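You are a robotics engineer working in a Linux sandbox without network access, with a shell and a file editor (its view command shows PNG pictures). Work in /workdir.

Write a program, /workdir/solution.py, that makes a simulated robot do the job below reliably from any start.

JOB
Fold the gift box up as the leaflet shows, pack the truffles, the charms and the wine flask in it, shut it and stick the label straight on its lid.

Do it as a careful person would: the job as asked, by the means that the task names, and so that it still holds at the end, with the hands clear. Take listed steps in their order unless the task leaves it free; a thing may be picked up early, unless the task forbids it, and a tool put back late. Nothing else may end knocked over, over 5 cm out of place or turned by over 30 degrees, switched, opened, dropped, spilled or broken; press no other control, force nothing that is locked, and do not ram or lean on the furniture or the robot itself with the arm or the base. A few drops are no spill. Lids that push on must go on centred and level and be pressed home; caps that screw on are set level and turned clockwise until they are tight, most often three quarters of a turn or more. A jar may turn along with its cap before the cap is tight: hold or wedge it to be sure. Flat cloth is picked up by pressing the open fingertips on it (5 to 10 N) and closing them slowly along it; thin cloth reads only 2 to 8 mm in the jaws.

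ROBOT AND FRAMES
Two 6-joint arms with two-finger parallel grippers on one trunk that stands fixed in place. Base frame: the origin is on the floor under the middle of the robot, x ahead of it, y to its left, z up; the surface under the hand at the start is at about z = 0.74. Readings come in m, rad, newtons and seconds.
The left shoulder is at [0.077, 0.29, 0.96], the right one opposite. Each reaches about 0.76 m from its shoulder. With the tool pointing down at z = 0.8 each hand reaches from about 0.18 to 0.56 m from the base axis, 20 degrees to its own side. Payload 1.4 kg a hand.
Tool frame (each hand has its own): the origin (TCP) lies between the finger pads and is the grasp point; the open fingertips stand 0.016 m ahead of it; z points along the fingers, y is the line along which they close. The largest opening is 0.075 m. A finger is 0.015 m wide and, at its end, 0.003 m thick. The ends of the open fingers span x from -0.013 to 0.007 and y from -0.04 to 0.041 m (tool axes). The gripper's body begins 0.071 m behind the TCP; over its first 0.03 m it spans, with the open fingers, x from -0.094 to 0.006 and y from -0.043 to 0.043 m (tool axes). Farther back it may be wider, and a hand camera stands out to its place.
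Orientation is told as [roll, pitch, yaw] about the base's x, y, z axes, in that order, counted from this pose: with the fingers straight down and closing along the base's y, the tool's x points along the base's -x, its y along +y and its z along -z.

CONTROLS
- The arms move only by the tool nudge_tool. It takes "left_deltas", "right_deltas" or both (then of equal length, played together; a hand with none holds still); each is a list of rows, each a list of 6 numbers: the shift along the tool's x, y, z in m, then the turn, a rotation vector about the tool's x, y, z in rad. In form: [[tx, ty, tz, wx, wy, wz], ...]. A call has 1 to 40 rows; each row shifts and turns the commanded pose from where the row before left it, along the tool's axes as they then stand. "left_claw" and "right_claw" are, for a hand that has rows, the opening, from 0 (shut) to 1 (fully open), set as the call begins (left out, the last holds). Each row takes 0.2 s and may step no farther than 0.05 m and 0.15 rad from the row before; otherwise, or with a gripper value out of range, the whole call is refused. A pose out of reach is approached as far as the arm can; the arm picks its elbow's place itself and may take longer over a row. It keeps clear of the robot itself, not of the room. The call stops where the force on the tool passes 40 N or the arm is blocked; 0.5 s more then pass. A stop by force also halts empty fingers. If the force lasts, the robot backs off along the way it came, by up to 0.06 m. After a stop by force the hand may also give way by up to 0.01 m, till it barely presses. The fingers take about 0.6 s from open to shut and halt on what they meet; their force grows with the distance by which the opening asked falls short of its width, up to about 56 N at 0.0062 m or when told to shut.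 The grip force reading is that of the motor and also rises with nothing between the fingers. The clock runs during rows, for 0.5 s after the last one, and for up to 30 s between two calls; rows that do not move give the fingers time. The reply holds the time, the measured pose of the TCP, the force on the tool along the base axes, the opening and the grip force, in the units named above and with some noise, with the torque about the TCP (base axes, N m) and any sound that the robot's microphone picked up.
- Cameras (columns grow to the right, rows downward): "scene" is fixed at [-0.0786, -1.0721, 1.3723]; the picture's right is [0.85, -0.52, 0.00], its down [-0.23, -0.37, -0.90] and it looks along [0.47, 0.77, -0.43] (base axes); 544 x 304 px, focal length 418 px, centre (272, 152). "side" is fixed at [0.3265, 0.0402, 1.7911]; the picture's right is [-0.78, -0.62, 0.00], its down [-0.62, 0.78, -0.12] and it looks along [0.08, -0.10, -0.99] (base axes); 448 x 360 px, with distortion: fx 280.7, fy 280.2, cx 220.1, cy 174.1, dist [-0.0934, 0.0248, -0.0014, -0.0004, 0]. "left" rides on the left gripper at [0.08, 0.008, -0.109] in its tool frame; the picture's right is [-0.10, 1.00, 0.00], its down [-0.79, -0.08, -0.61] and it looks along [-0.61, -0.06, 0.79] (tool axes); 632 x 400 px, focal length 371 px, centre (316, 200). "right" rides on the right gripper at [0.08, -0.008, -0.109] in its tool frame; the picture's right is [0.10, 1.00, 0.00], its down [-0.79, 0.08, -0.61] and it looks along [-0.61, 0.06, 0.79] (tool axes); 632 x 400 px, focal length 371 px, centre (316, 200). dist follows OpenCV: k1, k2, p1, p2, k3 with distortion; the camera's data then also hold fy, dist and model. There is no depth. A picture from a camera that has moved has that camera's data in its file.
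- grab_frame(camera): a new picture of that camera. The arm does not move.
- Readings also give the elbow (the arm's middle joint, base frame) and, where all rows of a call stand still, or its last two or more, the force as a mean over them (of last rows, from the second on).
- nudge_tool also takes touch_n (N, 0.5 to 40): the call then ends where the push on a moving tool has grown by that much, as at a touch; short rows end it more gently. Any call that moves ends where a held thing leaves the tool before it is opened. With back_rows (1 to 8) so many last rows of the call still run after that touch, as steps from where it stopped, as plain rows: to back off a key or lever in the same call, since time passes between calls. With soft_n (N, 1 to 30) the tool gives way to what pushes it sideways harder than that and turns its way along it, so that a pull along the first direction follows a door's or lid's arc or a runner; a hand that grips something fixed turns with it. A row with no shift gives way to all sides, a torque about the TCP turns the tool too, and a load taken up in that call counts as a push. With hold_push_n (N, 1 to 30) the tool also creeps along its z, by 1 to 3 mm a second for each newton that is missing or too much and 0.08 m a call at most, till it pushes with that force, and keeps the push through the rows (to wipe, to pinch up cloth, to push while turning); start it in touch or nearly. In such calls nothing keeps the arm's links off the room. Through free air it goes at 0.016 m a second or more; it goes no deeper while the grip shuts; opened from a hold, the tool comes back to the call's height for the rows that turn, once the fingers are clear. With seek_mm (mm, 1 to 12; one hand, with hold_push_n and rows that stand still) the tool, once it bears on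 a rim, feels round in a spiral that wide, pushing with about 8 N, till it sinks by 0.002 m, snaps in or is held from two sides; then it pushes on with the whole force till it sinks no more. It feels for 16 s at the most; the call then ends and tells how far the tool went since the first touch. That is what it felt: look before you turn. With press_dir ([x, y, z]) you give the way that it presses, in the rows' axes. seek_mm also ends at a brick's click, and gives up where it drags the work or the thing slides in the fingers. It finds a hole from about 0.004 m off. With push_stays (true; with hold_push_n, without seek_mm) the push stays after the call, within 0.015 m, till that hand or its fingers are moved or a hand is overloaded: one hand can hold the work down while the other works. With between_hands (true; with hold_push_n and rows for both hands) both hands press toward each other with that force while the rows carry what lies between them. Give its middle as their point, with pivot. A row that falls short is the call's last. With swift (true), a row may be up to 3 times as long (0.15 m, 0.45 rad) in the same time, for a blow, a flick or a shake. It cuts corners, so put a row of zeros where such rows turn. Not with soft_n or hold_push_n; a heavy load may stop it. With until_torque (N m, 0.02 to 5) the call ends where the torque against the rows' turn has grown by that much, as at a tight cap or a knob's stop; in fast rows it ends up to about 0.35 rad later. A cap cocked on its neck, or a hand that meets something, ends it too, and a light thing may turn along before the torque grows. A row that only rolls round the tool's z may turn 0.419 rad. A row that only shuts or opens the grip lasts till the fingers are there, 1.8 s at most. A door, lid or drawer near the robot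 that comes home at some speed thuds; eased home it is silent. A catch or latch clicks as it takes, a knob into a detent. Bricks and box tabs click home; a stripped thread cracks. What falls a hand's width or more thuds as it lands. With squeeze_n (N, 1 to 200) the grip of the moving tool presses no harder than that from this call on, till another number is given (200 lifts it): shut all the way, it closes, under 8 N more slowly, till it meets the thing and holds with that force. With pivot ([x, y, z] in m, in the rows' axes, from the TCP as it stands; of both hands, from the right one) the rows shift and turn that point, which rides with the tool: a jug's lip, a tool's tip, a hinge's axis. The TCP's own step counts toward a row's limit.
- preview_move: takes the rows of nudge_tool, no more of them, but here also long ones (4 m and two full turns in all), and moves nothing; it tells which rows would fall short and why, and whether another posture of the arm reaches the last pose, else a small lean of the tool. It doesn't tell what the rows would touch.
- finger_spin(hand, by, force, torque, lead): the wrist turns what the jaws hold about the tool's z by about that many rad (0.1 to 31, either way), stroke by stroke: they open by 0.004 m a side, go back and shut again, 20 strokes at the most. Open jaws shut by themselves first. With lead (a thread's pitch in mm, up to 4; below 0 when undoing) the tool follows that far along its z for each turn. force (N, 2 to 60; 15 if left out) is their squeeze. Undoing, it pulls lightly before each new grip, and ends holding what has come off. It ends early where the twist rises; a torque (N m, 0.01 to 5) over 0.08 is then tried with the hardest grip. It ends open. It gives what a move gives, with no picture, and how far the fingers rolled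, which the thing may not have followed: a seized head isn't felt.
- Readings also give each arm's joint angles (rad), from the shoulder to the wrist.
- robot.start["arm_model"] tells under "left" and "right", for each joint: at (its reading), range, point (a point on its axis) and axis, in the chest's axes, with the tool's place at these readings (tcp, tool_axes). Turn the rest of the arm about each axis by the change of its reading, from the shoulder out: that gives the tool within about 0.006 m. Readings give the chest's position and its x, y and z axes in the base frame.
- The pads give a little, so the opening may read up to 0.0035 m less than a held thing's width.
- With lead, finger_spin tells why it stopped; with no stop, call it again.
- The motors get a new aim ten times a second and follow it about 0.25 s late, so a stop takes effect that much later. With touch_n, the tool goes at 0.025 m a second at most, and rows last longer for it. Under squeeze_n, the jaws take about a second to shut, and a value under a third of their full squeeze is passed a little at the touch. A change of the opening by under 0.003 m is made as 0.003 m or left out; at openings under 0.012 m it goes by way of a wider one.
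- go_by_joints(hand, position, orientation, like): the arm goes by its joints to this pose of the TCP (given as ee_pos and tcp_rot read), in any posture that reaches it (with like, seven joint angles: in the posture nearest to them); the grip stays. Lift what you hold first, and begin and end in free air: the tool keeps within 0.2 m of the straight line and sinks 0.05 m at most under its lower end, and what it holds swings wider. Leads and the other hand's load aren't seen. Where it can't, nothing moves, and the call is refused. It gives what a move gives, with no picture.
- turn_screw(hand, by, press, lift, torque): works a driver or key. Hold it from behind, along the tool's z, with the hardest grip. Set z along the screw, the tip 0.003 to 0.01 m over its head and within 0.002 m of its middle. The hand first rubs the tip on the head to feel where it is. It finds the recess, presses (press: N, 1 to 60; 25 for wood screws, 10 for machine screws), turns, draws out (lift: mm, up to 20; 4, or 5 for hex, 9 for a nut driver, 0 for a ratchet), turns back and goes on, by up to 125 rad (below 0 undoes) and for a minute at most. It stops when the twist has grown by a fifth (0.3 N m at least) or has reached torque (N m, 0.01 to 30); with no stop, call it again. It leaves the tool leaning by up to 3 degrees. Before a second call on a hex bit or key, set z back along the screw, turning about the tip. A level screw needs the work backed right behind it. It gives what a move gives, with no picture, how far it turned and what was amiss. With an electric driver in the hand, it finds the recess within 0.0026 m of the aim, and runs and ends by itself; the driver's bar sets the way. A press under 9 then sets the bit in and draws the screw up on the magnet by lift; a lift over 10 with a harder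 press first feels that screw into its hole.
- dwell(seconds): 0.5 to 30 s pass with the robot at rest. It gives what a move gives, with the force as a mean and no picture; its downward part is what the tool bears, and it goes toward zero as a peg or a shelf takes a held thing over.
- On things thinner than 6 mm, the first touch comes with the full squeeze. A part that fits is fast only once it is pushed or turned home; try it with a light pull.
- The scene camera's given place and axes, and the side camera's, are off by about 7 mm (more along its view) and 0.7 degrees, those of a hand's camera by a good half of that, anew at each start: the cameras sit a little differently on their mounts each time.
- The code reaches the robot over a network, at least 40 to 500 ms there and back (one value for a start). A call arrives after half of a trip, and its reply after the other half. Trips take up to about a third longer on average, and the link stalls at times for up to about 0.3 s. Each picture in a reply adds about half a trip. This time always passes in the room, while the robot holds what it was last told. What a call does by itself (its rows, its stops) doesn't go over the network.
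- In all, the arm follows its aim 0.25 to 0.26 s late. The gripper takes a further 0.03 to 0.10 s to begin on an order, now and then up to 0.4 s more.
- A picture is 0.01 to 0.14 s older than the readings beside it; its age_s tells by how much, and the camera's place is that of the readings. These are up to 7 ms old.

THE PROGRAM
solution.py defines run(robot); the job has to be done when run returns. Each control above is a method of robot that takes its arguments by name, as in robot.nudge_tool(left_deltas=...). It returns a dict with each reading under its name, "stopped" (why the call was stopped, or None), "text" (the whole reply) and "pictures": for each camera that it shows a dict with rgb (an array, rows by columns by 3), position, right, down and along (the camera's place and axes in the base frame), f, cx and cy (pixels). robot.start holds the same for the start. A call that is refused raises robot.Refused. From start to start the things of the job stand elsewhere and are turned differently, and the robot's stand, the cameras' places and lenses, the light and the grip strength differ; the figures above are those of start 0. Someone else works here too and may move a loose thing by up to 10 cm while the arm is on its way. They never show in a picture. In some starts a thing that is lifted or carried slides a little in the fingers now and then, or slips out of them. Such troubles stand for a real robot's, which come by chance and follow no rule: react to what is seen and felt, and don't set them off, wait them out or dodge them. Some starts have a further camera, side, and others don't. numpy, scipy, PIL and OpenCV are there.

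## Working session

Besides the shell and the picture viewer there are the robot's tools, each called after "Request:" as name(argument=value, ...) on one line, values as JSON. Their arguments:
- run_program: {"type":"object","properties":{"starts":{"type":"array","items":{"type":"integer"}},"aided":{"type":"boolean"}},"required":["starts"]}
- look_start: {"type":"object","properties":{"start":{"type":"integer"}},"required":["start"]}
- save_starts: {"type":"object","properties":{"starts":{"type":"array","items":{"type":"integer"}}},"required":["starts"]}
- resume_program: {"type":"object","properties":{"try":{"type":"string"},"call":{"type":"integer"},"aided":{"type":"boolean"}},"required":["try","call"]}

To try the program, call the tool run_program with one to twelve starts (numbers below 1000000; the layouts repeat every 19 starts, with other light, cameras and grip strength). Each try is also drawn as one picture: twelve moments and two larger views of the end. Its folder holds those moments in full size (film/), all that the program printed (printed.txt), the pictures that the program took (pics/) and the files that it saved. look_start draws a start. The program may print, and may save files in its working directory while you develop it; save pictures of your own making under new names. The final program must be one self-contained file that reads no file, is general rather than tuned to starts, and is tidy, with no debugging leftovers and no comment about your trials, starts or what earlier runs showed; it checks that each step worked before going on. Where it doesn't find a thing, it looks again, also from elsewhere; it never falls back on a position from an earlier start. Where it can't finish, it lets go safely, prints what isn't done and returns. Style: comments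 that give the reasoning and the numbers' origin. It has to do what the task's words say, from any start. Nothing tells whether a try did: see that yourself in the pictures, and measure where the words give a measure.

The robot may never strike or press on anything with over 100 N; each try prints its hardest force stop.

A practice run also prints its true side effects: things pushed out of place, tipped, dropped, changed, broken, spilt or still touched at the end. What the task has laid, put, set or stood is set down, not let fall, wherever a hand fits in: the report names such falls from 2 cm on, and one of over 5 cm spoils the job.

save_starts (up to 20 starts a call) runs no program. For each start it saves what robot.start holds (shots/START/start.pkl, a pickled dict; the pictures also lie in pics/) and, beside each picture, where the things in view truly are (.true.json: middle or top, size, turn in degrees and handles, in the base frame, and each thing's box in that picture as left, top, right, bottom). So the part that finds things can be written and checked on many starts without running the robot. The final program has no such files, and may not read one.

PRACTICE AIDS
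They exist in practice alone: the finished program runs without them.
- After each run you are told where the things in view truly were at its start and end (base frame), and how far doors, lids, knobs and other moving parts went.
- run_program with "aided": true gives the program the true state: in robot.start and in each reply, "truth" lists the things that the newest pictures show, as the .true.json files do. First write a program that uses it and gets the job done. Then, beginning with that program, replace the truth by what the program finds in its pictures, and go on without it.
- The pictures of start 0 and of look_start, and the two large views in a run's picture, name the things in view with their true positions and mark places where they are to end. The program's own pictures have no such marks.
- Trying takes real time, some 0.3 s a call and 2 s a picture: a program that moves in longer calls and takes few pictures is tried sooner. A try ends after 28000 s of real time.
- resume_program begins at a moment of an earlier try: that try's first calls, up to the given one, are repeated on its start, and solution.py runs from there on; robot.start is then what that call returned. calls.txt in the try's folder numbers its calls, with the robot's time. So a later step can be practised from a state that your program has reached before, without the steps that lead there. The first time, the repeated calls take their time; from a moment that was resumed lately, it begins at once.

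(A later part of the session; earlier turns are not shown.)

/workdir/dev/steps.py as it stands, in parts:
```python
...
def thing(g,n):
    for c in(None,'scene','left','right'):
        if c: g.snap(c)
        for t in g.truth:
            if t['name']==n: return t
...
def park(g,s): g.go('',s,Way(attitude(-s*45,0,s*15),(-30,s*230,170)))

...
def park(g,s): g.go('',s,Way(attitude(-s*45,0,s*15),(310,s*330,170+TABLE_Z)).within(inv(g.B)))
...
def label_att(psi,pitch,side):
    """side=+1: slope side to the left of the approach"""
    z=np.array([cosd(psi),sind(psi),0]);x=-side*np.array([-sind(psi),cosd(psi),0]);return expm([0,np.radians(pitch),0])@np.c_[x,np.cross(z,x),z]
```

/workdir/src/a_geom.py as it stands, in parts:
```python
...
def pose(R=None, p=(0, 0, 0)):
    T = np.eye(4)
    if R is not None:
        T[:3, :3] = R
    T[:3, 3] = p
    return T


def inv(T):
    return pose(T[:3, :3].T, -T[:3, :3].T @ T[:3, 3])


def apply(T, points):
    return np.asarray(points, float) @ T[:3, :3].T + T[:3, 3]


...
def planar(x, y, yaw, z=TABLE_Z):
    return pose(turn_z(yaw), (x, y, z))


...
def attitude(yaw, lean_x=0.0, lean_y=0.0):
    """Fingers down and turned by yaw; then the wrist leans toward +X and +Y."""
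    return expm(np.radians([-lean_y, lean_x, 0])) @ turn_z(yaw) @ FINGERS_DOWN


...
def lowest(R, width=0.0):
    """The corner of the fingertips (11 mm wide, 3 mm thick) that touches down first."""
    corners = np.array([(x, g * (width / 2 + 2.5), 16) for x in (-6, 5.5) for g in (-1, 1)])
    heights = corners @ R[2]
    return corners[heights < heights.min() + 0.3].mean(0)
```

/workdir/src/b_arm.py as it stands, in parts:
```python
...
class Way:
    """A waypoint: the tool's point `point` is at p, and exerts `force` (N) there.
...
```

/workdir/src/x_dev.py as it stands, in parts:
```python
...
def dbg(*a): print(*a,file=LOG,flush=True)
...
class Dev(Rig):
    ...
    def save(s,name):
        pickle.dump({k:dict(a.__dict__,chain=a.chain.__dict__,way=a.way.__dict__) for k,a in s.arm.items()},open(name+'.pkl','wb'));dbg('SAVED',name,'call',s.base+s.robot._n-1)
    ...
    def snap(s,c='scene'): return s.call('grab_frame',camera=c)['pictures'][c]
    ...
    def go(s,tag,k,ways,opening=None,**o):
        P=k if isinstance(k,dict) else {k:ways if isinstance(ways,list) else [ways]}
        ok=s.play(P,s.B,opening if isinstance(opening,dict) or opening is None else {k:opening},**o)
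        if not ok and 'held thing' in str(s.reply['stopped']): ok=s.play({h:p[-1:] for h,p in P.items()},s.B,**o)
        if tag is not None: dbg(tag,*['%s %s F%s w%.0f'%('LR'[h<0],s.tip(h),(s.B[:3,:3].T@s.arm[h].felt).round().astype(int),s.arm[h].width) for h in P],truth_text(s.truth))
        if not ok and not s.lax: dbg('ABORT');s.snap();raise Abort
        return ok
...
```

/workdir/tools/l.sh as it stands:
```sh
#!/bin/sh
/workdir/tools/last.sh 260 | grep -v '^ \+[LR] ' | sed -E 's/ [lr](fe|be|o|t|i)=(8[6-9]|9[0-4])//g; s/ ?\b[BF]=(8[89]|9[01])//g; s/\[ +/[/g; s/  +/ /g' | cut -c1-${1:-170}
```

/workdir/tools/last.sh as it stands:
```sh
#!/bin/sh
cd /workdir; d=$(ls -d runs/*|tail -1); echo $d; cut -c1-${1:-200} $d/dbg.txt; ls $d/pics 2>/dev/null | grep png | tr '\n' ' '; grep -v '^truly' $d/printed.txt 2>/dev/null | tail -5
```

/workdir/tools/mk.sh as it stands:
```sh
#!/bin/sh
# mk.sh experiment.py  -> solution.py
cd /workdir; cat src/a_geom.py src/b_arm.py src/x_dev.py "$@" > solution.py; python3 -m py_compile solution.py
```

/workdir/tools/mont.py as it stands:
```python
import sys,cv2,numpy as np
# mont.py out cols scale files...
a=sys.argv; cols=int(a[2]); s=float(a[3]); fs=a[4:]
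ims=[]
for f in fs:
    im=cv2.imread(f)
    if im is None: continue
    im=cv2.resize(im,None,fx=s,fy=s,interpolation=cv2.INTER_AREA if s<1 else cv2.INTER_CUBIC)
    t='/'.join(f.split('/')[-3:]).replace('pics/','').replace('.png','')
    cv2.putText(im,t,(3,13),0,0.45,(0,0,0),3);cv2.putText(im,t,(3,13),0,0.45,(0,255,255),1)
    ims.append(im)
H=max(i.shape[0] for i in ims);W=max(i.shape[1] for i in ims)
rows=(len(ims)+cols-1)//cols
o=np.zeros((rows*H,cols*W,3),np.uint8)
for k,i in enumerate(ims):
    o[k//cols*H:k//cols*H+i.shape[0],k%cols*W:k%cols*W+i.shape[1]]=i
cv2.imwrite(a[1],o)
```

View /workdir/v/a.png

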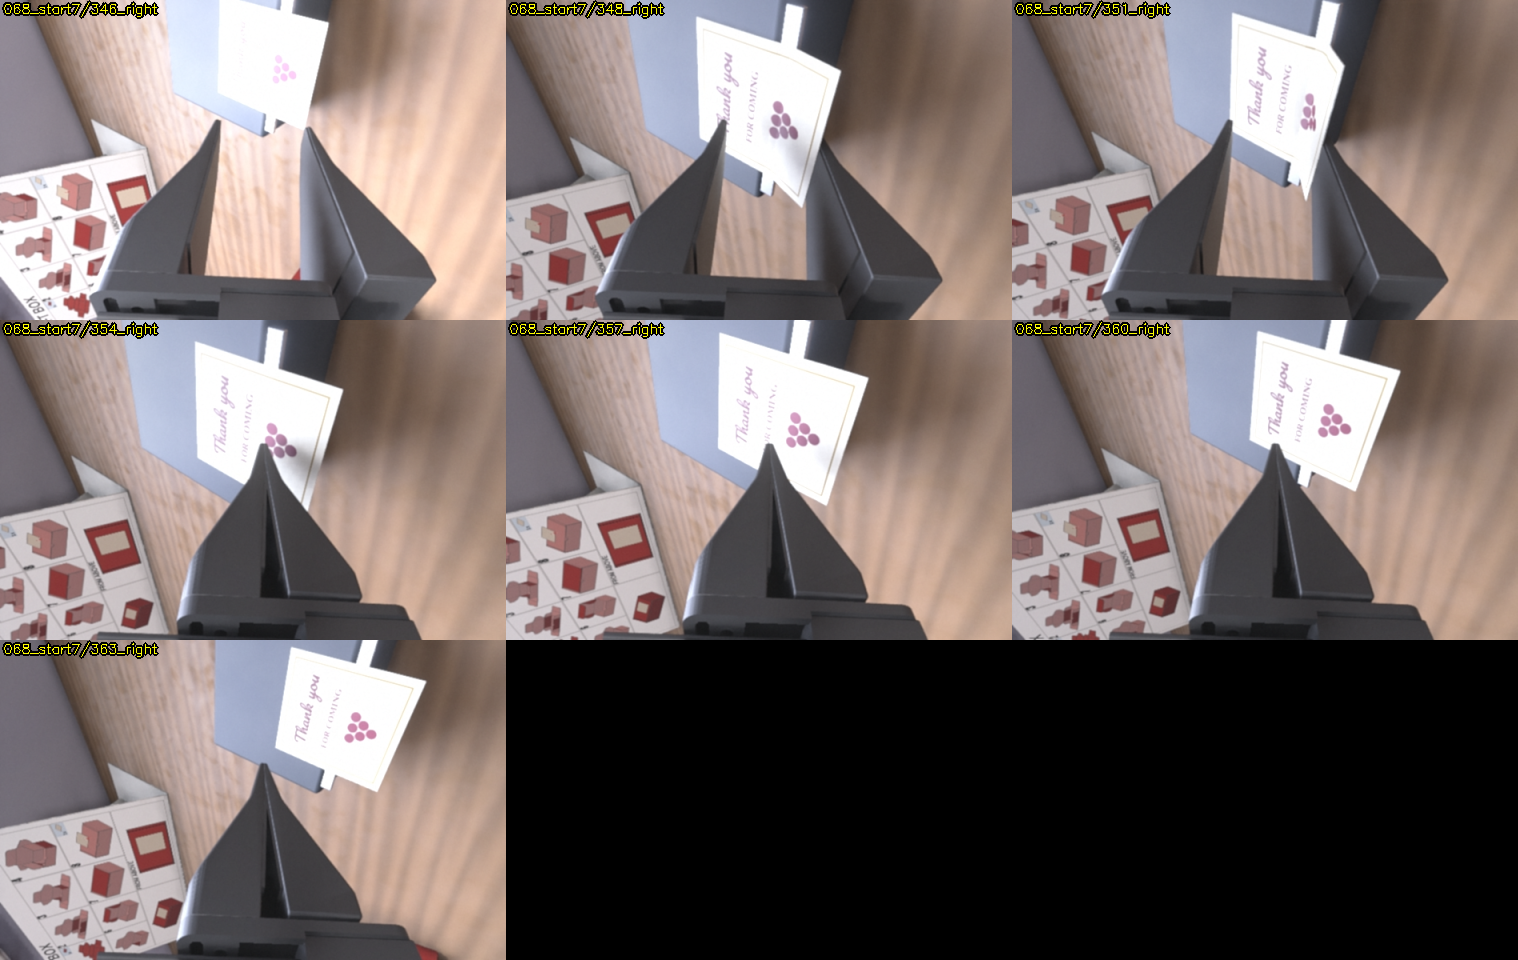

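```bash
cd /workdir; cat > dev/g7.py <<'E'
def lab(g,tag):
    g.snap();t=thing(g,'label');dbg(tag,'label',apply(inv(g.B),np.array(t['centre'])*1e3),t['size'],t['yaw'],t['tilt'],t['foot_top_z'])
def main(robot):
    g=Dev(robot,'067_start7/s19',288);s=-1;h=1;box=g.B
    park(g,h);g.snap();t=thing(g,'label');g.B=planar(t['centre'][0]*1e3,t['centre'][1]*1e3,t['yaw']+90,815)
    R=label_att(0,52,1);w=36
    g.go('',s,[Way(attitude(45,-20,0),(-40,0,130)),Way(R,(-65,0,50))],opening=w)
    g.go('a',s,[Way(R,(-52,0,3),step=15),Way(R,(-24,0,1),step=8,rest=2)]);g.snap('right');lab(g,'under');g.save('s20')
    g.go('c',s,[Way(R,(-24,0,1),rest=5)],opening=0);g.snap('right');lab(g,'grip');g.save('s21')
    for z in(12,30,70): g.go('d',s,[Way(R,(-24+z/4,0,z),step=4,rest=1)]);g.snap('right');lab(g,'up')
    g.save('s22')
E
tools/mk.sh dev/steps.py dev/g7.py
```

```text
(no output)
```

Request:
resume_program(try="067_start7", call=288, aided=true)

```text
start 7: the program crashed; ended at 542 s after 0 calls; force stops 0; side effects: none; picture: runs/069_start7/film.png
truly, at the start (base frame, m): gift box middle [0.383, 0.024, 0.741], turned -70.0 degrees; truffles middle [0.388, 0.352, 0.753], turned 74.0 degrees; gift box inside top [0.387, 0.026, 0.743], turned -70.0 degrees; charms middle [0.47, 0.328, 0.753], turned 74.0 degrees; wine flask middle [0.307, 0.376, 0.755], turned 164.0 degrees; label middle [0.395, -0.358, 0.815], turned -105.0 degrees; gift box left inner wall middle [0.313, 0.218, 0.741], turned to 0.0 degrees (shut 90.0, open 0.0); gift box left wall top middle [0.326, 0.182, 0.741], turned to 0.0 degrees (shut 90.0, open 0.0); gift box left outer wall middle [0.339, 0.146, 0.741], turned to -0.0 degrees (shut 90.0, open 0.0); gift box front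 wall middle [0.297, -0.007, 0.741], turned to 0.0 degrees (shut 90.0, open 0.0); gift box right front ear middle [0.338, -0.115, 0.741], turned to -0.0 degrees (shut 90.0, open 0.0); gift box left back ear middle [0.429, 0.164, 0.741], turned to 0.0 degrees (shut 90.0, open 0.0); gift box left front ear middle [0.259, 0.101, 0.741], turned to -0.0 degrees (shut 90.0, open 0.0); gift tray middle [0.388, 0.352, 0.746], turned 74.0 degrees; gift box right outer wall middle [0.428, -0.097, 0.741], turned to -0.0 degrees (shut 90.0, open 0.0); gift box left lid wing middle [0.517, 0.189, 0.741], turned to 0.0 degrees (shut 90.0, open 0.0)
truly, at the end (base frame, m): label middle [0.395, -0.358, 0.815], turned -105.0 degrees; gift box lid middle [0.344, 0.004, 0.81], turned to 91.3 degrees (shut 90.0, open 0.0); gift box left wall top middle [0.329, 0.093, 0.813], turned to 81.4 degrees (shut 90.0, open 0.0); gift box front wall middle [0.288, -0.005, 0.777], turned to 89.3 degrees (shut 90.0, open 0.0); gift box tuck flap middle [0.291, -0.005, 0.776], turned to 88.3 degrees (shut 90.0, open 0.0); gift box left inner wall middle [0.329, 0.089, 0.779], turned to 98.0 degrees (shut 90.0, open 0.0); gift box left outer wall middle [0.328, 0.096, 0.777], turned to 89.7 degrees (shut 90.0, open 0.0); gift box right wall top middle [0.36, -0.085, 0.813], turned to 85.9 degrees (shut 90.0, open 0.0); gift box back wall middle [0.399, 0.014, 0.777], turned to 91.1 degrees (shut 90.0, open 0.0); gift box right inner wall middle [0.359, -0.081, 0.778], turned to 93.5 degrees (shut 90.0, open 0.0); gift box right outer wall middle [0.36, -0.088, 0.777], turned to 89.6 degrees (shut 90.0, open 0.0); label feeder middle [0.437, -0.369, 0.777], turned -105.0 degrees; gift tray middle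 [0.388, 0.352, 0.746], turned 74.0 degrees
truly, parts that move: gift box left inner wall turns from 90 (shut) to 0 (open) degrees: 0 at the start, 0 to 98 on the way, 98 at the end; gift box left wall top turns from 90 (shut) to 0 (open) degrees: 0 at the start, 0 to 81.4 on the way, 81.4 at the end; gift box left outer wall turns from 90 (shut) to 0 (open) degrees: -0 at the start, -0 to 89.7 on the way, 89.7 at the end; gift box front wall turns from 90 (shut) to 0 (open) degrees: 0 at the start, 0 to 89.3 on the way, 89.3 at the end; gift box right front ear turns from 90 (shut) to 0 (open) degrees: -0 at the start, -0 to -0 on the way, -0 at the end; gift box left back ear turns from 90 (shut) to 0 (open) degrees: 0 at the start, 0 to 0 on the way, 0 at the end; gift box left front ear turns from 90 (shut) to 0 (open) degrees: -0 at the start, -0 to -0 on the way, -0 at the end; gift box right outer wall turns from 90 (shut) to 0 (open) degrees: -0 at the start, -0 to 89.6 on the way, 89.6 at the end
Traceback (most recent call last):
  File "solution.py", line 329, in run
    try: main(robot)
         ~~~~^^^^^^^
  File "solution.py", line 639, in main
    g=Dev(robot,'067_start7/s19',288);s=-1;h=1;box=g.B
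  File "solution.py", line 342, in __init__
    s.B=truth_box(s.truth)
        ~~~~~~~~~^^^^^^^^^
  File "solution.py", line 326, in truth_box
    T={t['name']:t for t in tr};b=T['gift box'];return planar(b['centre'][0]*1e3,b['centre'][1]*1e3,b['yaw']+90)
                                  ~^^^^^^^^^^^^
KeyError: 'gift box'
```

```bash
cd /workdir; tools/l.sh 250| sed -E 's/ box\(.*//g'; d=$(ls -d runs/*|tail -1); python3 tools/mont.py v/a.png 3 .7 $(ls $d/pics/*right.png | head -5) $(ls $d/pics/*scene.png | tail -1)
```

```text
runs/069_start7
 ~~~~~~~~~^^^^^^^^^
 File "solution.py", line 326, in truth_box
 T={t['name']:t for t in tr};b=T['gift box'];return planar(b['centre'][0]*1e3,b['centre'][1]*1e3,b['yaw']+90)
 ~^^^^^^^^^^^^
KeyError: 'gift box'
ls: cannot access 'runs/069_start7/pics/*right.png': No such file or directory
ls: cannot access 'runs/069_start7/pics/*scene.png': No such file or directory
Traceback (most recent call last):
  File "/workdir/tools/mont.py", line 12, in <module>
    H=max(i.shape[0] for i in ims);W=max(i.shape[1] for i in ims)
ValueError: max() iterable argument is empty
```

View /workdir/v/a.png

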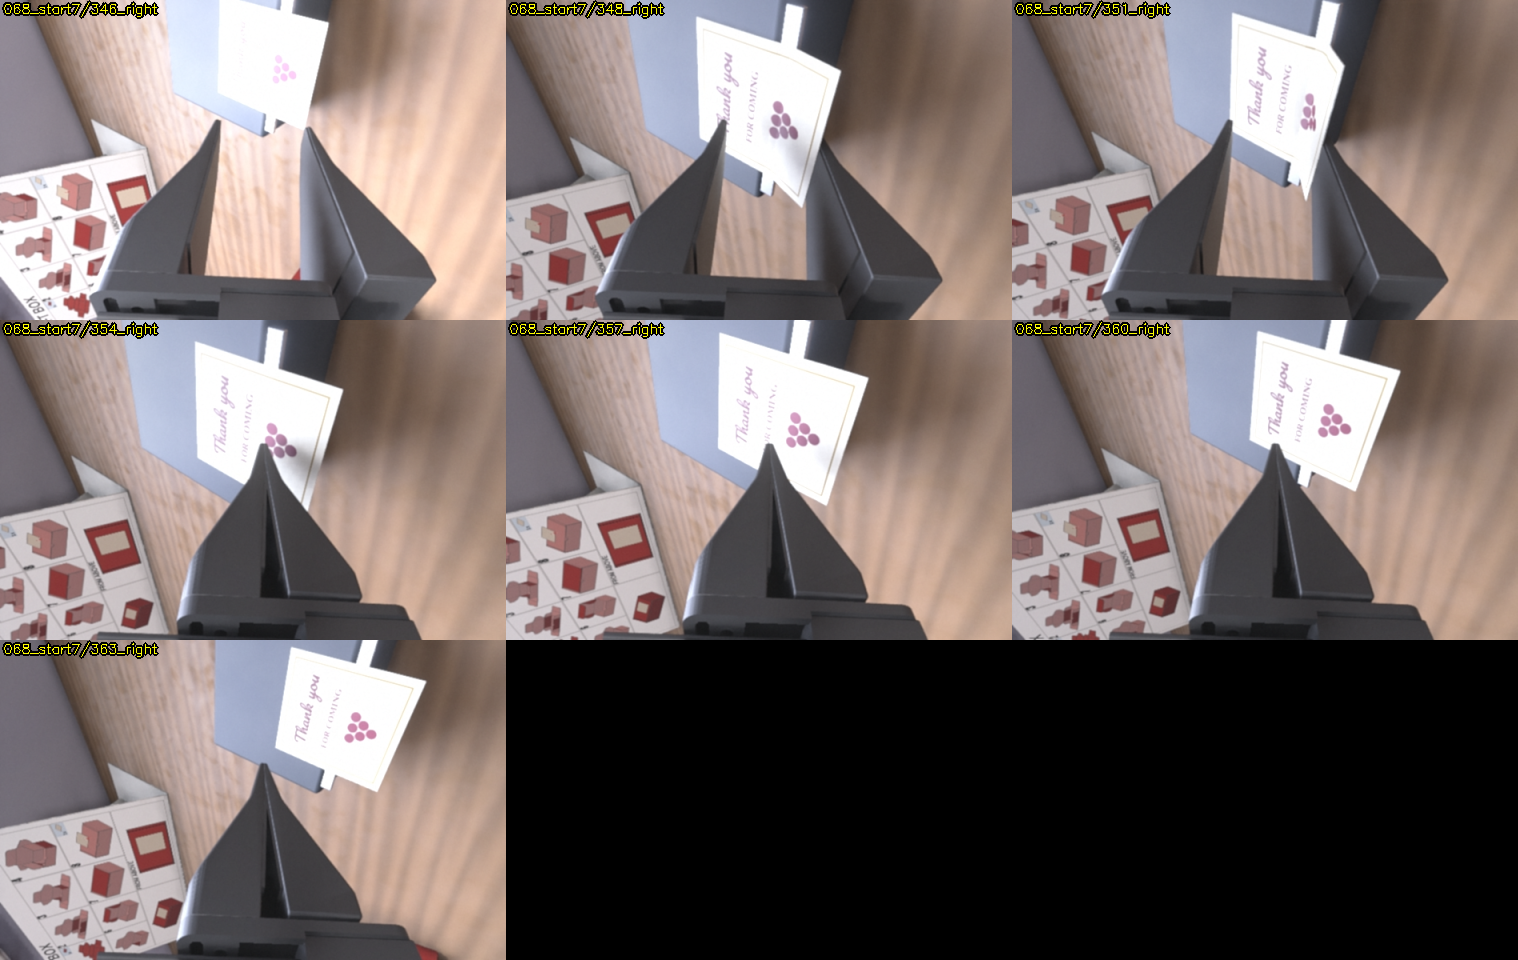

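```bash
cd /workdir; sed -i "s/T={t\['name'\]:t for t in tr};b=T\['gift box'\];/T={t['name']:t for t in tr};b=T.get('gift box') or dict(centre=[.344,.004],yaw=-80);/" src/x_dev.py; tools/mk.sh dev/steps.py dev/g7.py
```

```text
(no output)
```

Request:
resume_program(try="067_start7", call=288, aided=true)

```text
start 7: the program ran to its end; ended at 552 s after 8 calls; force stops 1, the hardest at 53 N; side effects: gb label is still touched; picture: runs/070_start7/film.png
truly, at the start (base frame, m): gift box middle [0.383, 0.024, 0.741], turned -70.0 degrees; truffles middle [0.388, 0.352, 0.753], turned 74.0 degrees; gift box inside top [0.387, 0.026, 0.743], turned -70.0 degrees; charms middle [0.47, 0.328, 0.753], turned 74.0 degrees; wine flask middle [0.307, 0.376, 0.755], turned 164.0 degrees; label middle [0.395, -0.358, 0.815], turned -105.0 degrees; gift box left inner wall middle [0.313, 0.218, 0.741], turned to 0.0 degrees (shut 90.0, open 0.0); gift box left wall top middle [0.326, 0.182, 0.741], turned to 0.0 degrees (shut 90.0, open 0.0); gift box left outer wall middle [0.339, 0.146, 0.741], turned to -0.0 degrees (shut 90.0, open 0.0); gift box front wall middle [0.297, -0.007, 0.741], turned to 0.0 degrees (shut 90.0, open 0.0); gift box right front ear middle [0.338, -0.115, 0.741], turned to -0.0 degrees (shut 90.0, open 0.0); gift box left back ear middle [0.429, 0.164, 0.741], turned to 0.0 degrees (shut 90.0, open 0.0); gift box left front ear middle [0.259, 0.101, 0.741], turned to -0.0 degrees (shut 90.0, open 0.0); gift tray middle [0.388, 0.352, 0.746], turned 74.0 degrees; gift box right outer wall middle [0.428, -0.097, 0.741], turned to -0.0 degrees (shut 90.0, open 0.0); gift box left lid wing middle [0.517, 0.189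, 0.741], turned to 0.0 degrees (shut 90.0, open 0.0)
truly, at the end (base frame, m): label middle [0.405, -0.36, 0.826], turned -105.0 degrees; label feeder middle [0.437, -0.369, 0.777], turned -105.0 degrees; gift tray middle [0.388, 0.352, 0.746], turned 74.0 degrees; gift box right wall top middle [0.36, -0.085, 0.813], turned to 85.9 degrees (shut 90.0, open 0.0); gift box right outer wall middle [0.36, -0.088, 0.777], turned to 89.6 degrees (shut 90.0, open 0.0); gift box left wall top middle [0.329, 0.093, 0.813], turned to 81.4 degrees (shut 90.0, open 0.0); gift box right inner wall middle [0.359, -0.081, 0.778], turned to 93.5 degrees (shut 90.0, open 0.0); gift box left inner wall middle [0.329, 0.089, 0.779], turned to 98.0 degrees (shut 90.0, open 0.0); gift box lid middle [0.344, 0.004, 0.81], turned to 91.3 degrees (shut 90.0, open 0.0); gift box tuck flap middle [0.291, -0.005, 0.776], turned to 88.3 degrees (shut 90.0, open 0.0); gift box front wall middle [0.288, -0.005, 0.777], turned to 89.3 degrees (shut 90.0, open 0.0); gift box back wall middle [0.399, 0.014, 0.777], turned to 91.1 degrees (shut 90.0, open 0.0); door lever middle [0.039, 0.622, 1.021], turned to -0.0 degrees (shut 0.0, open 40.0)
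truly, parts that move: gift box left inner wall turns from 90 (shut) to 0 (open) degrees: 0 at the start, 0 to 98 on the way, 98 at the end; gift box left wall top turns from 90 (shut) to 0 (open) degrees: 0 at the start, 0 to 81.4 on the way, 81.4 at the end; gift box left outer wall turns from 90 (shut) to 0 (open) degrees: -0 at the start, -0 to 89.7 on the way, 89.7 at the end; gift box front wall turns from 90 (shut) to 0 (open) degrees: 0 at the start, 0 to 89.3 on the way, 89.3 at the end; gift box right front ear turns from 90 (shut) to 0 (open) degrees: -0 at the start, -0 to -0 on the way, -0 at the end; gift box left back ear turns from 90 (shut) to 0 (open) degrees: 0 at the start, 0 to 0 on the way, 0 at the end; gift box left front ear turns from 90 (shut) to 0 (open) degrees: -0 at the start, -0 to -0 on the way, -0 at the end; gift box right outer wall turns from 90 (shut) to 0 (open) degrees: -0 at the start, -0 to 89.6 on the way, 89.6 at the end
```

```bash
cd /workdir; tools/l.sh 250| sed -E 's/ box\(.*//g'; d=$(ls -d runs/*|tail -1); python3 tools/mont.py v/a.png 3 .7 $(ls $d/pics/*right.png | head -5) $(ls $d/pics/*scene.png | tail -1)
```

```text
runs/070_start7
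a R [-26.1 -0.3 1.9] F[-2 0 0] w36 L=91 T=88 li=98 lt=81
under label [0.0 -0.0 0.0] [0.07, 0.08, 0.0] -105.0 0 [0.815, 0.816]
SAVED s20 call 294
 !! stopped in row 1 (right hand): the force on the tool passed its limit at 53 N (the readings are from after the stop); the commanded pose is now the measured one
c R [-22.5 -0.4 7.2] F[0 1 2] w0 L=91 T=88 li=98 lt=81
ABORT
345_scene.png 348_right.png 349_scene.png 351_scene.png 
```

```bash
cd /workdir; cat > dev/g7.py <<'E'
def lab(g,tag):
    g.snap();t=thing(g,'label');dbg(tag,'label',apply(inv(g.B),np.array(t['centre'])*1e3),t['size'],t['yaw'],t['tilt'],t['foot_top_z'])
def main(robot):
    g=Dev(robot,'070_start7/s20',294);s=-1;h=1;box=g.B
    g.B=planar(395,-358,-15,815);g.lax=True
    R=label_att(0,52,1);sg=1 if R[2,1]<0 else -1;lo=lambda w:(0,sg*w/2,16)
    g.go('b',s,[Way(R,(-34,0,-3),lo(36),step=4),Way(R,(-30,0,1),lo(36),step=4,rest=1)]);lab(g,'b')
    g.go('b',s,[Way(R,(-24,0,5),lo(18),step=4,rest=1)]);g.go('c',s,[Way(R,(-24,0,5),lo(18),rest=2)],opening=18);lab(g,'c')
    g.go('b',s,[Way(R,(-23,0,5),step=4,rest=1)]);g.go('c',s,[Way(R,(-23,0,5),rest=4)],opening=0);g.snap('right');lab(g,'grip');g.save('s21')
    for z in(18,32,48,65,90): g.go('d',s,[Way(R,(-25+z/2,0,z),step=4,rest=1)]);lab(g,'up')
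    g.snap('right');g.save('s22')
E
tools/mk.sh dev/steps.py dev/g7.py
```

```text
(no output)
```

Request:
resume_program(try="070_start7", call=294, aided=true)

```text
start 7: the program ran to its end; ended at 571 s after 20 calls; force stops 0; side effects: gb label is still touched; picture: runs/071_start7/film.png
truly, at the start (base frame, m): gift box middle [0.383, 0.024, 0.741], turned -70.0 degrees; truffles middle [0.388, 0.352, 0.753], turned 74.0 degrees; gift box inside top [0.387, 0.026, 0.743], turned -70.0 degrees; charms middle [0.47, 0.328, 0.753], turned 74.0 degrees; wine flask middle [0.307, 0.376, 0.755], turned 164.0 degrees; label middle [0.395, -0.358, 0.815], turned -105.0 degrees; gift box left inner wall middle [0.313, 0.218, 0.741], turned to 0.0 degrees (shut 90.0, open 0.0); gift box left wall top middle [0.326, 0.182, 0.741], turned to 0.0 degrees (shut 90.0, open 0.0); gift box left outer wall middle [0.339, 0.146, 0.741], turned to -0.0 degrees (shut 90.0, open 0.0); gift box front wall middle [0.297, -0.007, 0.741], turned to 0.0 degrees (shut 90.0, open 0.0); gift box right front ear middle [0.338, -0.115, 0.741], turned to -0.0 degrees (shut 90.0, open 0.0); gift box left back ear middle [0.429, 0.164, 0.741], turned to 0.0 degrees (shut 90.0, open 0.0); gift box left front ear middle [0.259, 0.101, 0.741], turned to -0.0 degrees (shut 90.0, open 0.0); gift tray middle [0.388, 0.352, 0.746], turned 74.0 degrees; gift box right outer wall middle [0.428, -0.097, 0.741], turned to -0.0 degrees (shut 90.0, open 0.0); gift box left lid wing middle [0.517, 0.189, 0.741], turned to 0.0 degrees (shut 90.0, open 0.0)
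truly, at the end (base frame, m): gift box middle [0.344, 0.004, 0.741], turned -80.0 degrees; label middle [0.428, -0.367, 0.891], turned -105.0 degrees; label feeder middle [0.437, -0.369, 0.777], turned -105.0 degrees; gift tray middle [0.388, 0.352, 0.746], turned 74.0 degrees; gift box left wall top middle [0.329, 0.093, 0.813], turned to 81.4 degrees (shut 90.0, open 0.0); gift box left inner wall middle [0.329, 0.089, 0.779], turned to 98.0 degrees (shut 90.0, open 0.0); gift box right wall top middle [0.36, -0.085, 0.813], turned to 85.9 degrees (shut 90.0, open 0.0); gift box right outer wall middle [0.36, -0.088, 0.777], turned to 89.6 degrees (shut 90.0, open 0.0); gift box right inner wall middle [0.359, -0.081, 0.778], turned to 93.5 degrees (shut 90.0, open 0.0); gift box lid middle [0.344, 0.004, 0.81], turned to 91.3 degrees (shut 90.0, open 0.0); gift box back wall middle [0.399, 0.014, 0.777], turned to 91.1 degrees (shut 90.0, open 0.0); gift box tuck flap middle [0.291, -0.005, 0.776], turned to 88.3 degrees (shut 90.0, open 0.0); gift box front wall middle [0.288, -0.005, 0.777], turned to 89.3 degrees (shut 90.0, open 0.0); door lever middle [0.039, 0.622, 1.021], turned to -0.0 degrees (shut 0.0, open 40.0)
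truly, parts that move: gift box left inner wall turns from 90 (shut) to 0 (open) degrees: 0 at the start, 0 to 98 on the way, 98 at the end; gift box left wall top turns from 90 (shut) to 0 (open) degrees: 0 at the start, 0 to 81.4 on the way, 81.4 at the end; gift box left outer wall turns from 90 (shut) to 0 (open) degrees: -0 at the start, -0 to 89.7 on the way, 89.7 at the end; gift box front wall turns from 90 (shut) to 0 (open) degrees: 0 at the start, 0 to 89.3 on the way, 89.3 at the end; gift box right front ear turns from 90 (shut) to 0 (open) degrees: -0 at the start, -0 to -0 on the way, -0 at the end; gift box left back ear turns from 90 (shut) to 0 (open) degrees: 0 at the start, 0 to 0 on the way, 0 at the end; gift box left front ear turns from 90 (shut) to 0 (open) degrees: -0 at the start, -0 to -0 on the way, -0 at the end; gift box right outer wall turns from 90 (shut) to 0 (open) degrees: -0 at the start, -0 to 89.6 on the way, 89.6 at the end
```

```bash
cd /workdir; tools/l.sh 250| sed -E 's/ box\(.*//g; s/ L=91.*//'; d=$(ls -d runs/*|tail -1); python3 tools/mont.py v/a.png 3 .8 $(ls $d/pics/*right.png | head -5) $(ls $d/pics/*scene.png | tail -1)
```

```text
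runs/071_start7
b R [-36.0 -0.6 -1.0] F[-2 1 -1] w36
b label [1.0 0.3 6.0] [0.07, 0.08, 0.0] -105.0 0 [0.815, 0.827]
b R [-26.0 0.8 6.0] F[-1 0 0] w36
c R [-27.5 -0.9 4.9] F[-1 0 0] w18
c label [4.1 0.1 10.0] [0.07, 0.08, 0.0] -105.0 0 [0.815, 0.836]
b R [-24.3 0.0 6.4] F[1 -1 1] w18
c R [-25.1 0.0 5.7] F[0 -2 0] w0
grip label [5.1 0.3 11.0] [0.07, 0.08, 0.0] -105.0 0 [0.815, 0.837]
SAVED s21 call 303
d R [-17.5 -0.0 19.1] F[0 1 -1] w0
up label [11.1 0.9 18.0] [0.07, 0.08, 0.0] -105.0 24 [0.815, 0.85]
d R [-10.3 -0.5 32.7] F[0 0 -1] w0
up label [14.3 0.7 25.0] [0.07, 0.08, 0.0] -105.0 37 [0.815, 0.864]
d R [-2.1 0.1 49.6] F[0 0 -1] w0
up label [15.3 1.0 33.0] [0.07, 0.08, 0.0] -105.0 55 [0.816, 0.881]
d R [6.2 0.0 66.0] F[0 0 -1] w0
up label [22.5 0.9 50.0] [0.07, 0.08, 0.0] -105.0 55 [0.833, 0.898]
d R [18.2 -0.5 91.2] F[0 0 -1] w0
up label [34.2 -0.2 75.0] [0.07, 0.08, 0.0] -105.0 55 [0.858, 0.923]
SAVED s22 call 314
350_scene.png 352_scene.png 355_scene.png 358_right.png 359_scene.png 361_scene.png 363_scene.png 365_scene.png 367_scene.png 369_scene.png 370_right.png 
```

View /workdir/v/a.png

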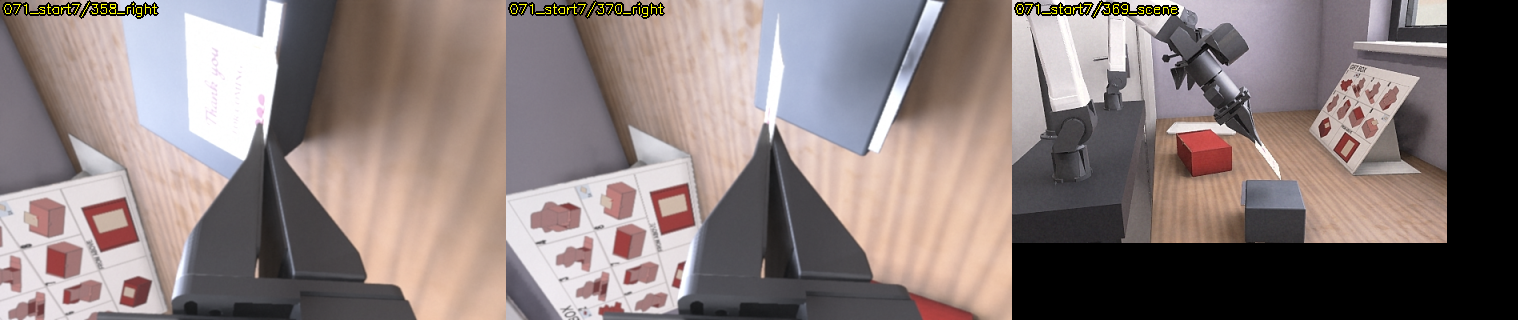

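```bash
cd /workdir; cat > dev/g7.py <<'E'
def lab(g,tag):
    g.snap();t=thing(g,'label');dbg(tag,'label',apply(inv(g.B),np.array(t['centre'])*1e3),t['size'],t['yaw'],t['tilt'],t['foot_top_z'])
def main(robot):
    g=Dev(robot,'071_start7/s22',314);s=-1;h=1;g.B=planar(344,4,10)@pose(None,(0,-18,71.5))
    R=label_att(0,52,1);sg=1 if R[2,1]<0 else -1;lo=lambda w:(0,sg*w/2,16)
    g.go('',s,[Way(R,(10,-100,85),step=30),Way(R,(6,0,62),step=20,rest=1)]);lab(g,'over');g.snap('right')
    for z in(50,44,34,20,6): g.go('d',s,[Way(R,(-20+z*.53,0,z),step=4,rest=1)]);lab(g,'dn')
    g.save('s23')
    g.go('op',s,[Way(R,(-20,0,4),lo(14),step=3,rest=2)],opening=14);lab(g,'op');g.snap('right')
    g.go('out',s,[Way(R,(-50,0,6),lo(14),step=5),Way(R,(-60,0,40),lo(14),step=12)]);lab(g,'out');g.snap('right');g.save('s24')
    R=attitude(45,-15,0);p=lowest(R)
    for Y in(0,-22,22):
        g.go('',s,[Way(R,(34,Y,20),p),Way(R,(34,Y,4),p,step=8)],opening=0);g.go('rub',s,[Way(R,(34,Y,0),p,(0,0,-7),step=3,rest=1),Way(R,(-36,Y,0),p,(-2.5,0,-7),step=8)]);g.go('',s,[Way(R,(-36,Y,0),p),Way(R,(-36,Y,20),p)]);lab(g,'rub')
    g.go('',s,[Way(R,(-60,-20,90),p)]);g.snap('right');park(g,s);g.snap()
E
tools/mk.sh dev/steps.py dev/g7.py
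```

```text
(no output)
```

Request:
resume_program(try="071_start7", call=314, aided=true)

```text
start 7: the program ran to its end; ended at 613 s after 35 calls; force stops 0; side effects: gift box right side is still touched; picture: runs/072_start7/film.png
truly, at the start (base frame, m): gift box middle [0.383, 0.024, 0.741], turned -70.0 degrees; truffles middle [0.388, 0.352, 0.753], turned 74.0 degrees; gift box inside top [0.387, 0.026, 0.743], turned -70.0 degrees; charms middle [0.47, 0.328, 0.753], turned 74.0 degrees; wine flask middle [0.307, 0.376, 0.755], turned 164.0 degrees; label middle [0.395, -0.358, 0.815], turned -105.0 degrees; gift box left inner wall middle [0.313, 0.218, 0.741], turned to 0.0 degrees (shut 90.0, open 0.0); gift box left wall top middle [0.326, 0.182, 0.741], turned to 0.0 degrees (shut 90.0, open 0.0); gift box left outer wall middle [0.339, 0.146, 0.741], turned to -0.0 degrees (shut 90.0, open 0.0); gift box front wall middle [0.297, -0.007, 0.741], turned to 0.0 degrees (shut 90.0, open 0.0); gift box right front ear middle [0.338, -0.115, 0.741], turned to -0.0 degrees (shut 90.0, open 0.0); gift box left back ear middle [0.429, 0.164, 0.741], turned to 0.0 degrees (shut 90.0, open 0.0); gift box left front ear middle [0.259, 0.101, 0.741], turned to -0.0 degrees (shut 90.0, open 0.0); gift tray middle [0.388, 0.352, 0.746], turned 74.0 degrees; gift box right outer wall middle [0.428, -0.097, 0.741], turned to -0.0 degrees (shut 90.0, open 0.0); gift box left lid wing middle [0.517, 0.189, 0.741], turned to 0.0 degrees (shut 90.0, open 0.0)
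truly, at the end (base frame, m): gift box middle [0.241, 0.004, 0.741], turned -105.0 degrees; gift box inside top [0.245, 0.003, 0.743], turned -105.0 degrees; label middle [0.244, -0.018, 0.813], turned -105.0 degrees; gift tray middle [0.388, 0.352, 0.746], turned 74.0 degrees; label feeder middle [0.437, -0.369, 0.777], turned -105.0 degrees; gift box left wall top middle [0.264, 0.091, 0.813], turned to 81.4 degrees (shut 90.0, open 0.0); gift box left outer wall middle [0.265, 0.095, 0.777], turned to 89.7 degrees (shut 90.0, open 0.0); gift box left inner wall middle [0.263, 0.088, 0.779], turned to 98.0 degrees (shut 90.0, open 0.0); gift box right wall top middle [0.217, -0.083, 0.813], turned to 85.8 degrees (shut 90.0, open 0.0); gift box right outer wall middle [0.216, -0.086, 0.777], turned to 89.6 degrees (shut 90.0, open 0.0); gift box right inner wall middle [0.218, -0.079, 0.778], turned to 93.6 degrees (shut 90.0, open 0.0); gift box back wall middle [0.295, -0.01, 0.777], turned to 91.1 degrees (shut 90.0, open 0.0); gift box lid middle [0.241, 0.004, 0.81], turned to 91.3 degrees (shut 90.0, open 0.0); gift box front wall middle [0.186, 0.019, 0.777], turned to 89.3 degrees (shut 90.0, open 0.0); door lever middle [0.039, 0.622, 1.021], turned to -0.0 degrees (shut 0.0, open 40.0)
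truly, parts that move: gift box left inner wall turns from 90 (shut) to 0 (open) degrees: 0 at the start, 0 to 98 on the way, 98 at the end; gift box left wall top turns from 90 (shut) to 0 (open) degrees: 0 at the start, 0 to 81.4 on the way, 81.4 at the end; gift box left outer wall turns from 90 (shut) to 0 (open) degrees: -0 at the start, -0 to 89.7 on the way, 89.7 at the end; gift box front wall turns from 90 (shut) to 0 (open) degrees: 0 at the start, 0 to 89.3 on the way, 89.3 at the end; gift box right front ear turns from 90 (shut) to 0 (open) degrees: -0 at the start, -0 to -0 on the way, -0 at the end; gift box left back ear turns from 90 (shut) to 0 (open) degrees: 0 at the start, 0 to 0 on the way, 0 at the end; gift box left front ear turns from 90 (shut) to 0 (open) degrees: -0 at the start, -0 to 89.5 on the way, 89.5 at the end; gift box right outer wall turns from 90 (shut) to 0 (open) degrees: -0 at the start, -0 to 89.6 on the way, 89.6 at the end
```

```bash
cd /workdir; tools/l.sh 250| sed -E 's/ box\(.*//g; s/ L=9.*//; s/\[0.07, 0.08, 0.0\]//'; d=$(ls -d runs/*|tail -1); ls $d; python3 tools/mont.py v/a.png 4 .7 $(ls $d/pics/*right.png | head -5)
```

```text
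runs/072_start7
over label [19.9 -1.8 44.5]  -80.0 56 [0.823, 0.89]
d R [4.9 1.4 51.5] F[0 1 0] w0
dn label [21.0 -0.9 34.5]  -80.0 52 [0.814, 0.878]
d R [1.9 1.3 45.3] F[0 0 1] w0
dn label [22.8 -2.3 31.5]  -80.0 45 [0.814, 0.871]
d R [-3.1 1.2 34.9] F[0 -1 1] w0
dn label [20.9 -1.9 25.5]  -80.0 34 [0.814, 0.861]
d R [-10.5 1.3 21.2] F[0 -1 1] w0
dn label [15.8 -2.0 18.5]  -80.0 21 [0.814, 0.847]
d R [-16.3 0.9 8.6] F[0 0 1] w0
dn label [11.6 -2.3 11.5]  -80.0 1 [0.812, 0.834]
SAVED s23 call 327
op R [-21.8 0.2 4.7] F[0 -2 2] w14
op label [8.5 -2.8 9.5]  -81.0 7 [0.813, 0.83]
out R [-61.6 1.2 39.3] F[1 0 -2] w14
out label [6.5 -2.4 1.5]  -81.0 2 [0.811, 0.815]
SAVED s24 call 333
rub R [-36.3 2.7 -1.2] F[5 1 7] w0
rub label [-32.4 -4.7 1.5]  -82.0 2 [0.81, 0.815]
rub R [-49.4 -22.0 -5.9] F[4 2 2] w0
rub label [-85.6 10.7 1.5]  -103.0 2 [0.81, 0.815]
rub R [-47.0 23.4 -6.0] F[4 2 0] w0
rub label [-102.3 13.7 1.5]  -105.0 2 [0.81, 0.815]
372_right.png 374_scene.png 375_right.png 377_scene.png 379_scene.png 381_scene.png 383_scene.png 385_scene.png 387_scene.png 388_right.png 390_scene.png 391_right.png 395_scene.png 399_scene.png 403_scene.png 405_right.png 407_scene.png 
calls.txt
dbg.txt
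film
film.png
pics
printed.txt
s23.pkl
s24.pkl
solution.py
```

View /workdir/v/a.png

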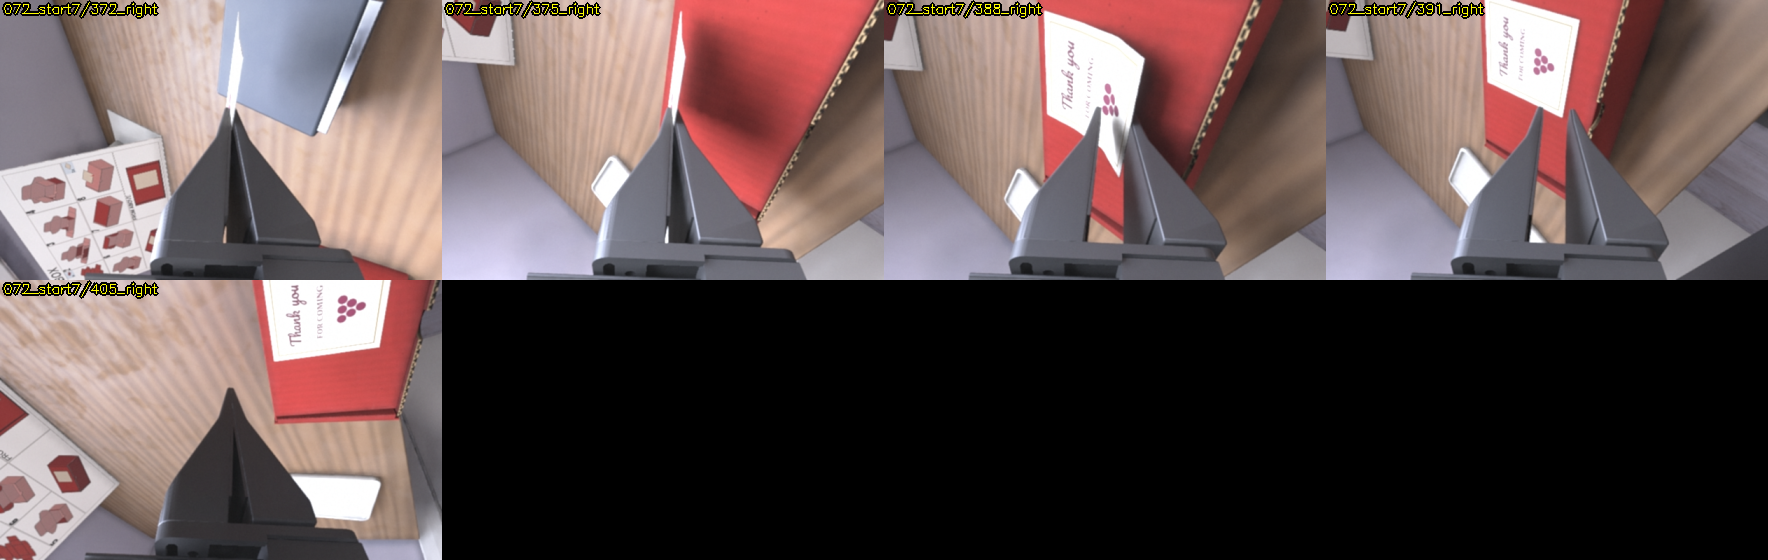

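```bash
cd /workdir
python3 -c "
import cv2;im=cv2.imread('runs/072_start7/film.png');print(im.shape);h=im.shape[0];cv2.imwrite('v/a.png',im[int(h*.56):])"
```

```text
(1000, 1280, 3)
```

View /workdir/v/a.png

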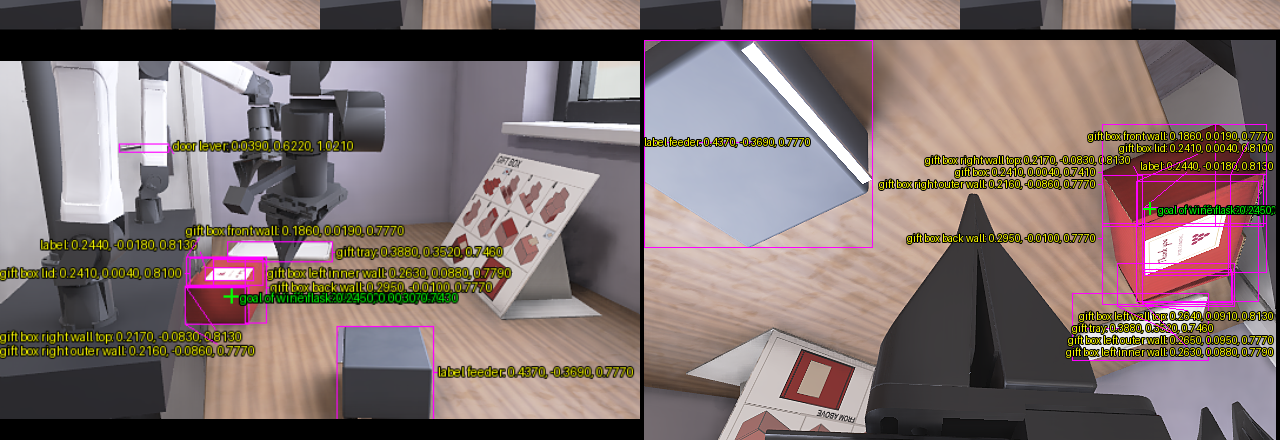

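```bash
cd /workdir; ls shots/1/pics; python3 - <<'E'
import cv2,glob,numpy as np,json
out=[]
for k in range(19):
    im=cv2.imread(glob.glob('shots/%d/pics/*scene.png'%k)[0]);f=im.astype(float);red=(f[...,2]-f[...,1])/(f.sum(2)+30)
    m=(red>.2).astype('u1');n,lab,st,c=cv2.connectedComponentsWithStats(m)
    cand=[i for i in range(1,n) if 60<st[i,4]<900 and c[i,0]>300]
    if not cand: continue
    i=max(cand,key=lambda i:c[i,1]);x,y=c[i].astype(int);t=cv2.getRectSubPix(im,(60,60),(float(x),float(y-4)));t=cv2.resize(t,None,fx=3,fy=3,interpolation=cv2.INTER_CUBIC);cv2.putText(t,str(k),(3,15),0,.5,(255,0,0));out.append(t)
while len(out)%7: out.append(out[0]*0)
cv2.imwrite('v/a.png',np.vstack([np.hstack(out[i:i+7]) for i in range(0,len(out),7)]))
E
```

```text
000_left.json
000_left.png
000_left.true.json
000_right.json
000_right.png
000_right.true.json
000_scene.json
000_scene.png
000_scene.true.json
000_side.json
000_side.png
000_side.true.json
```

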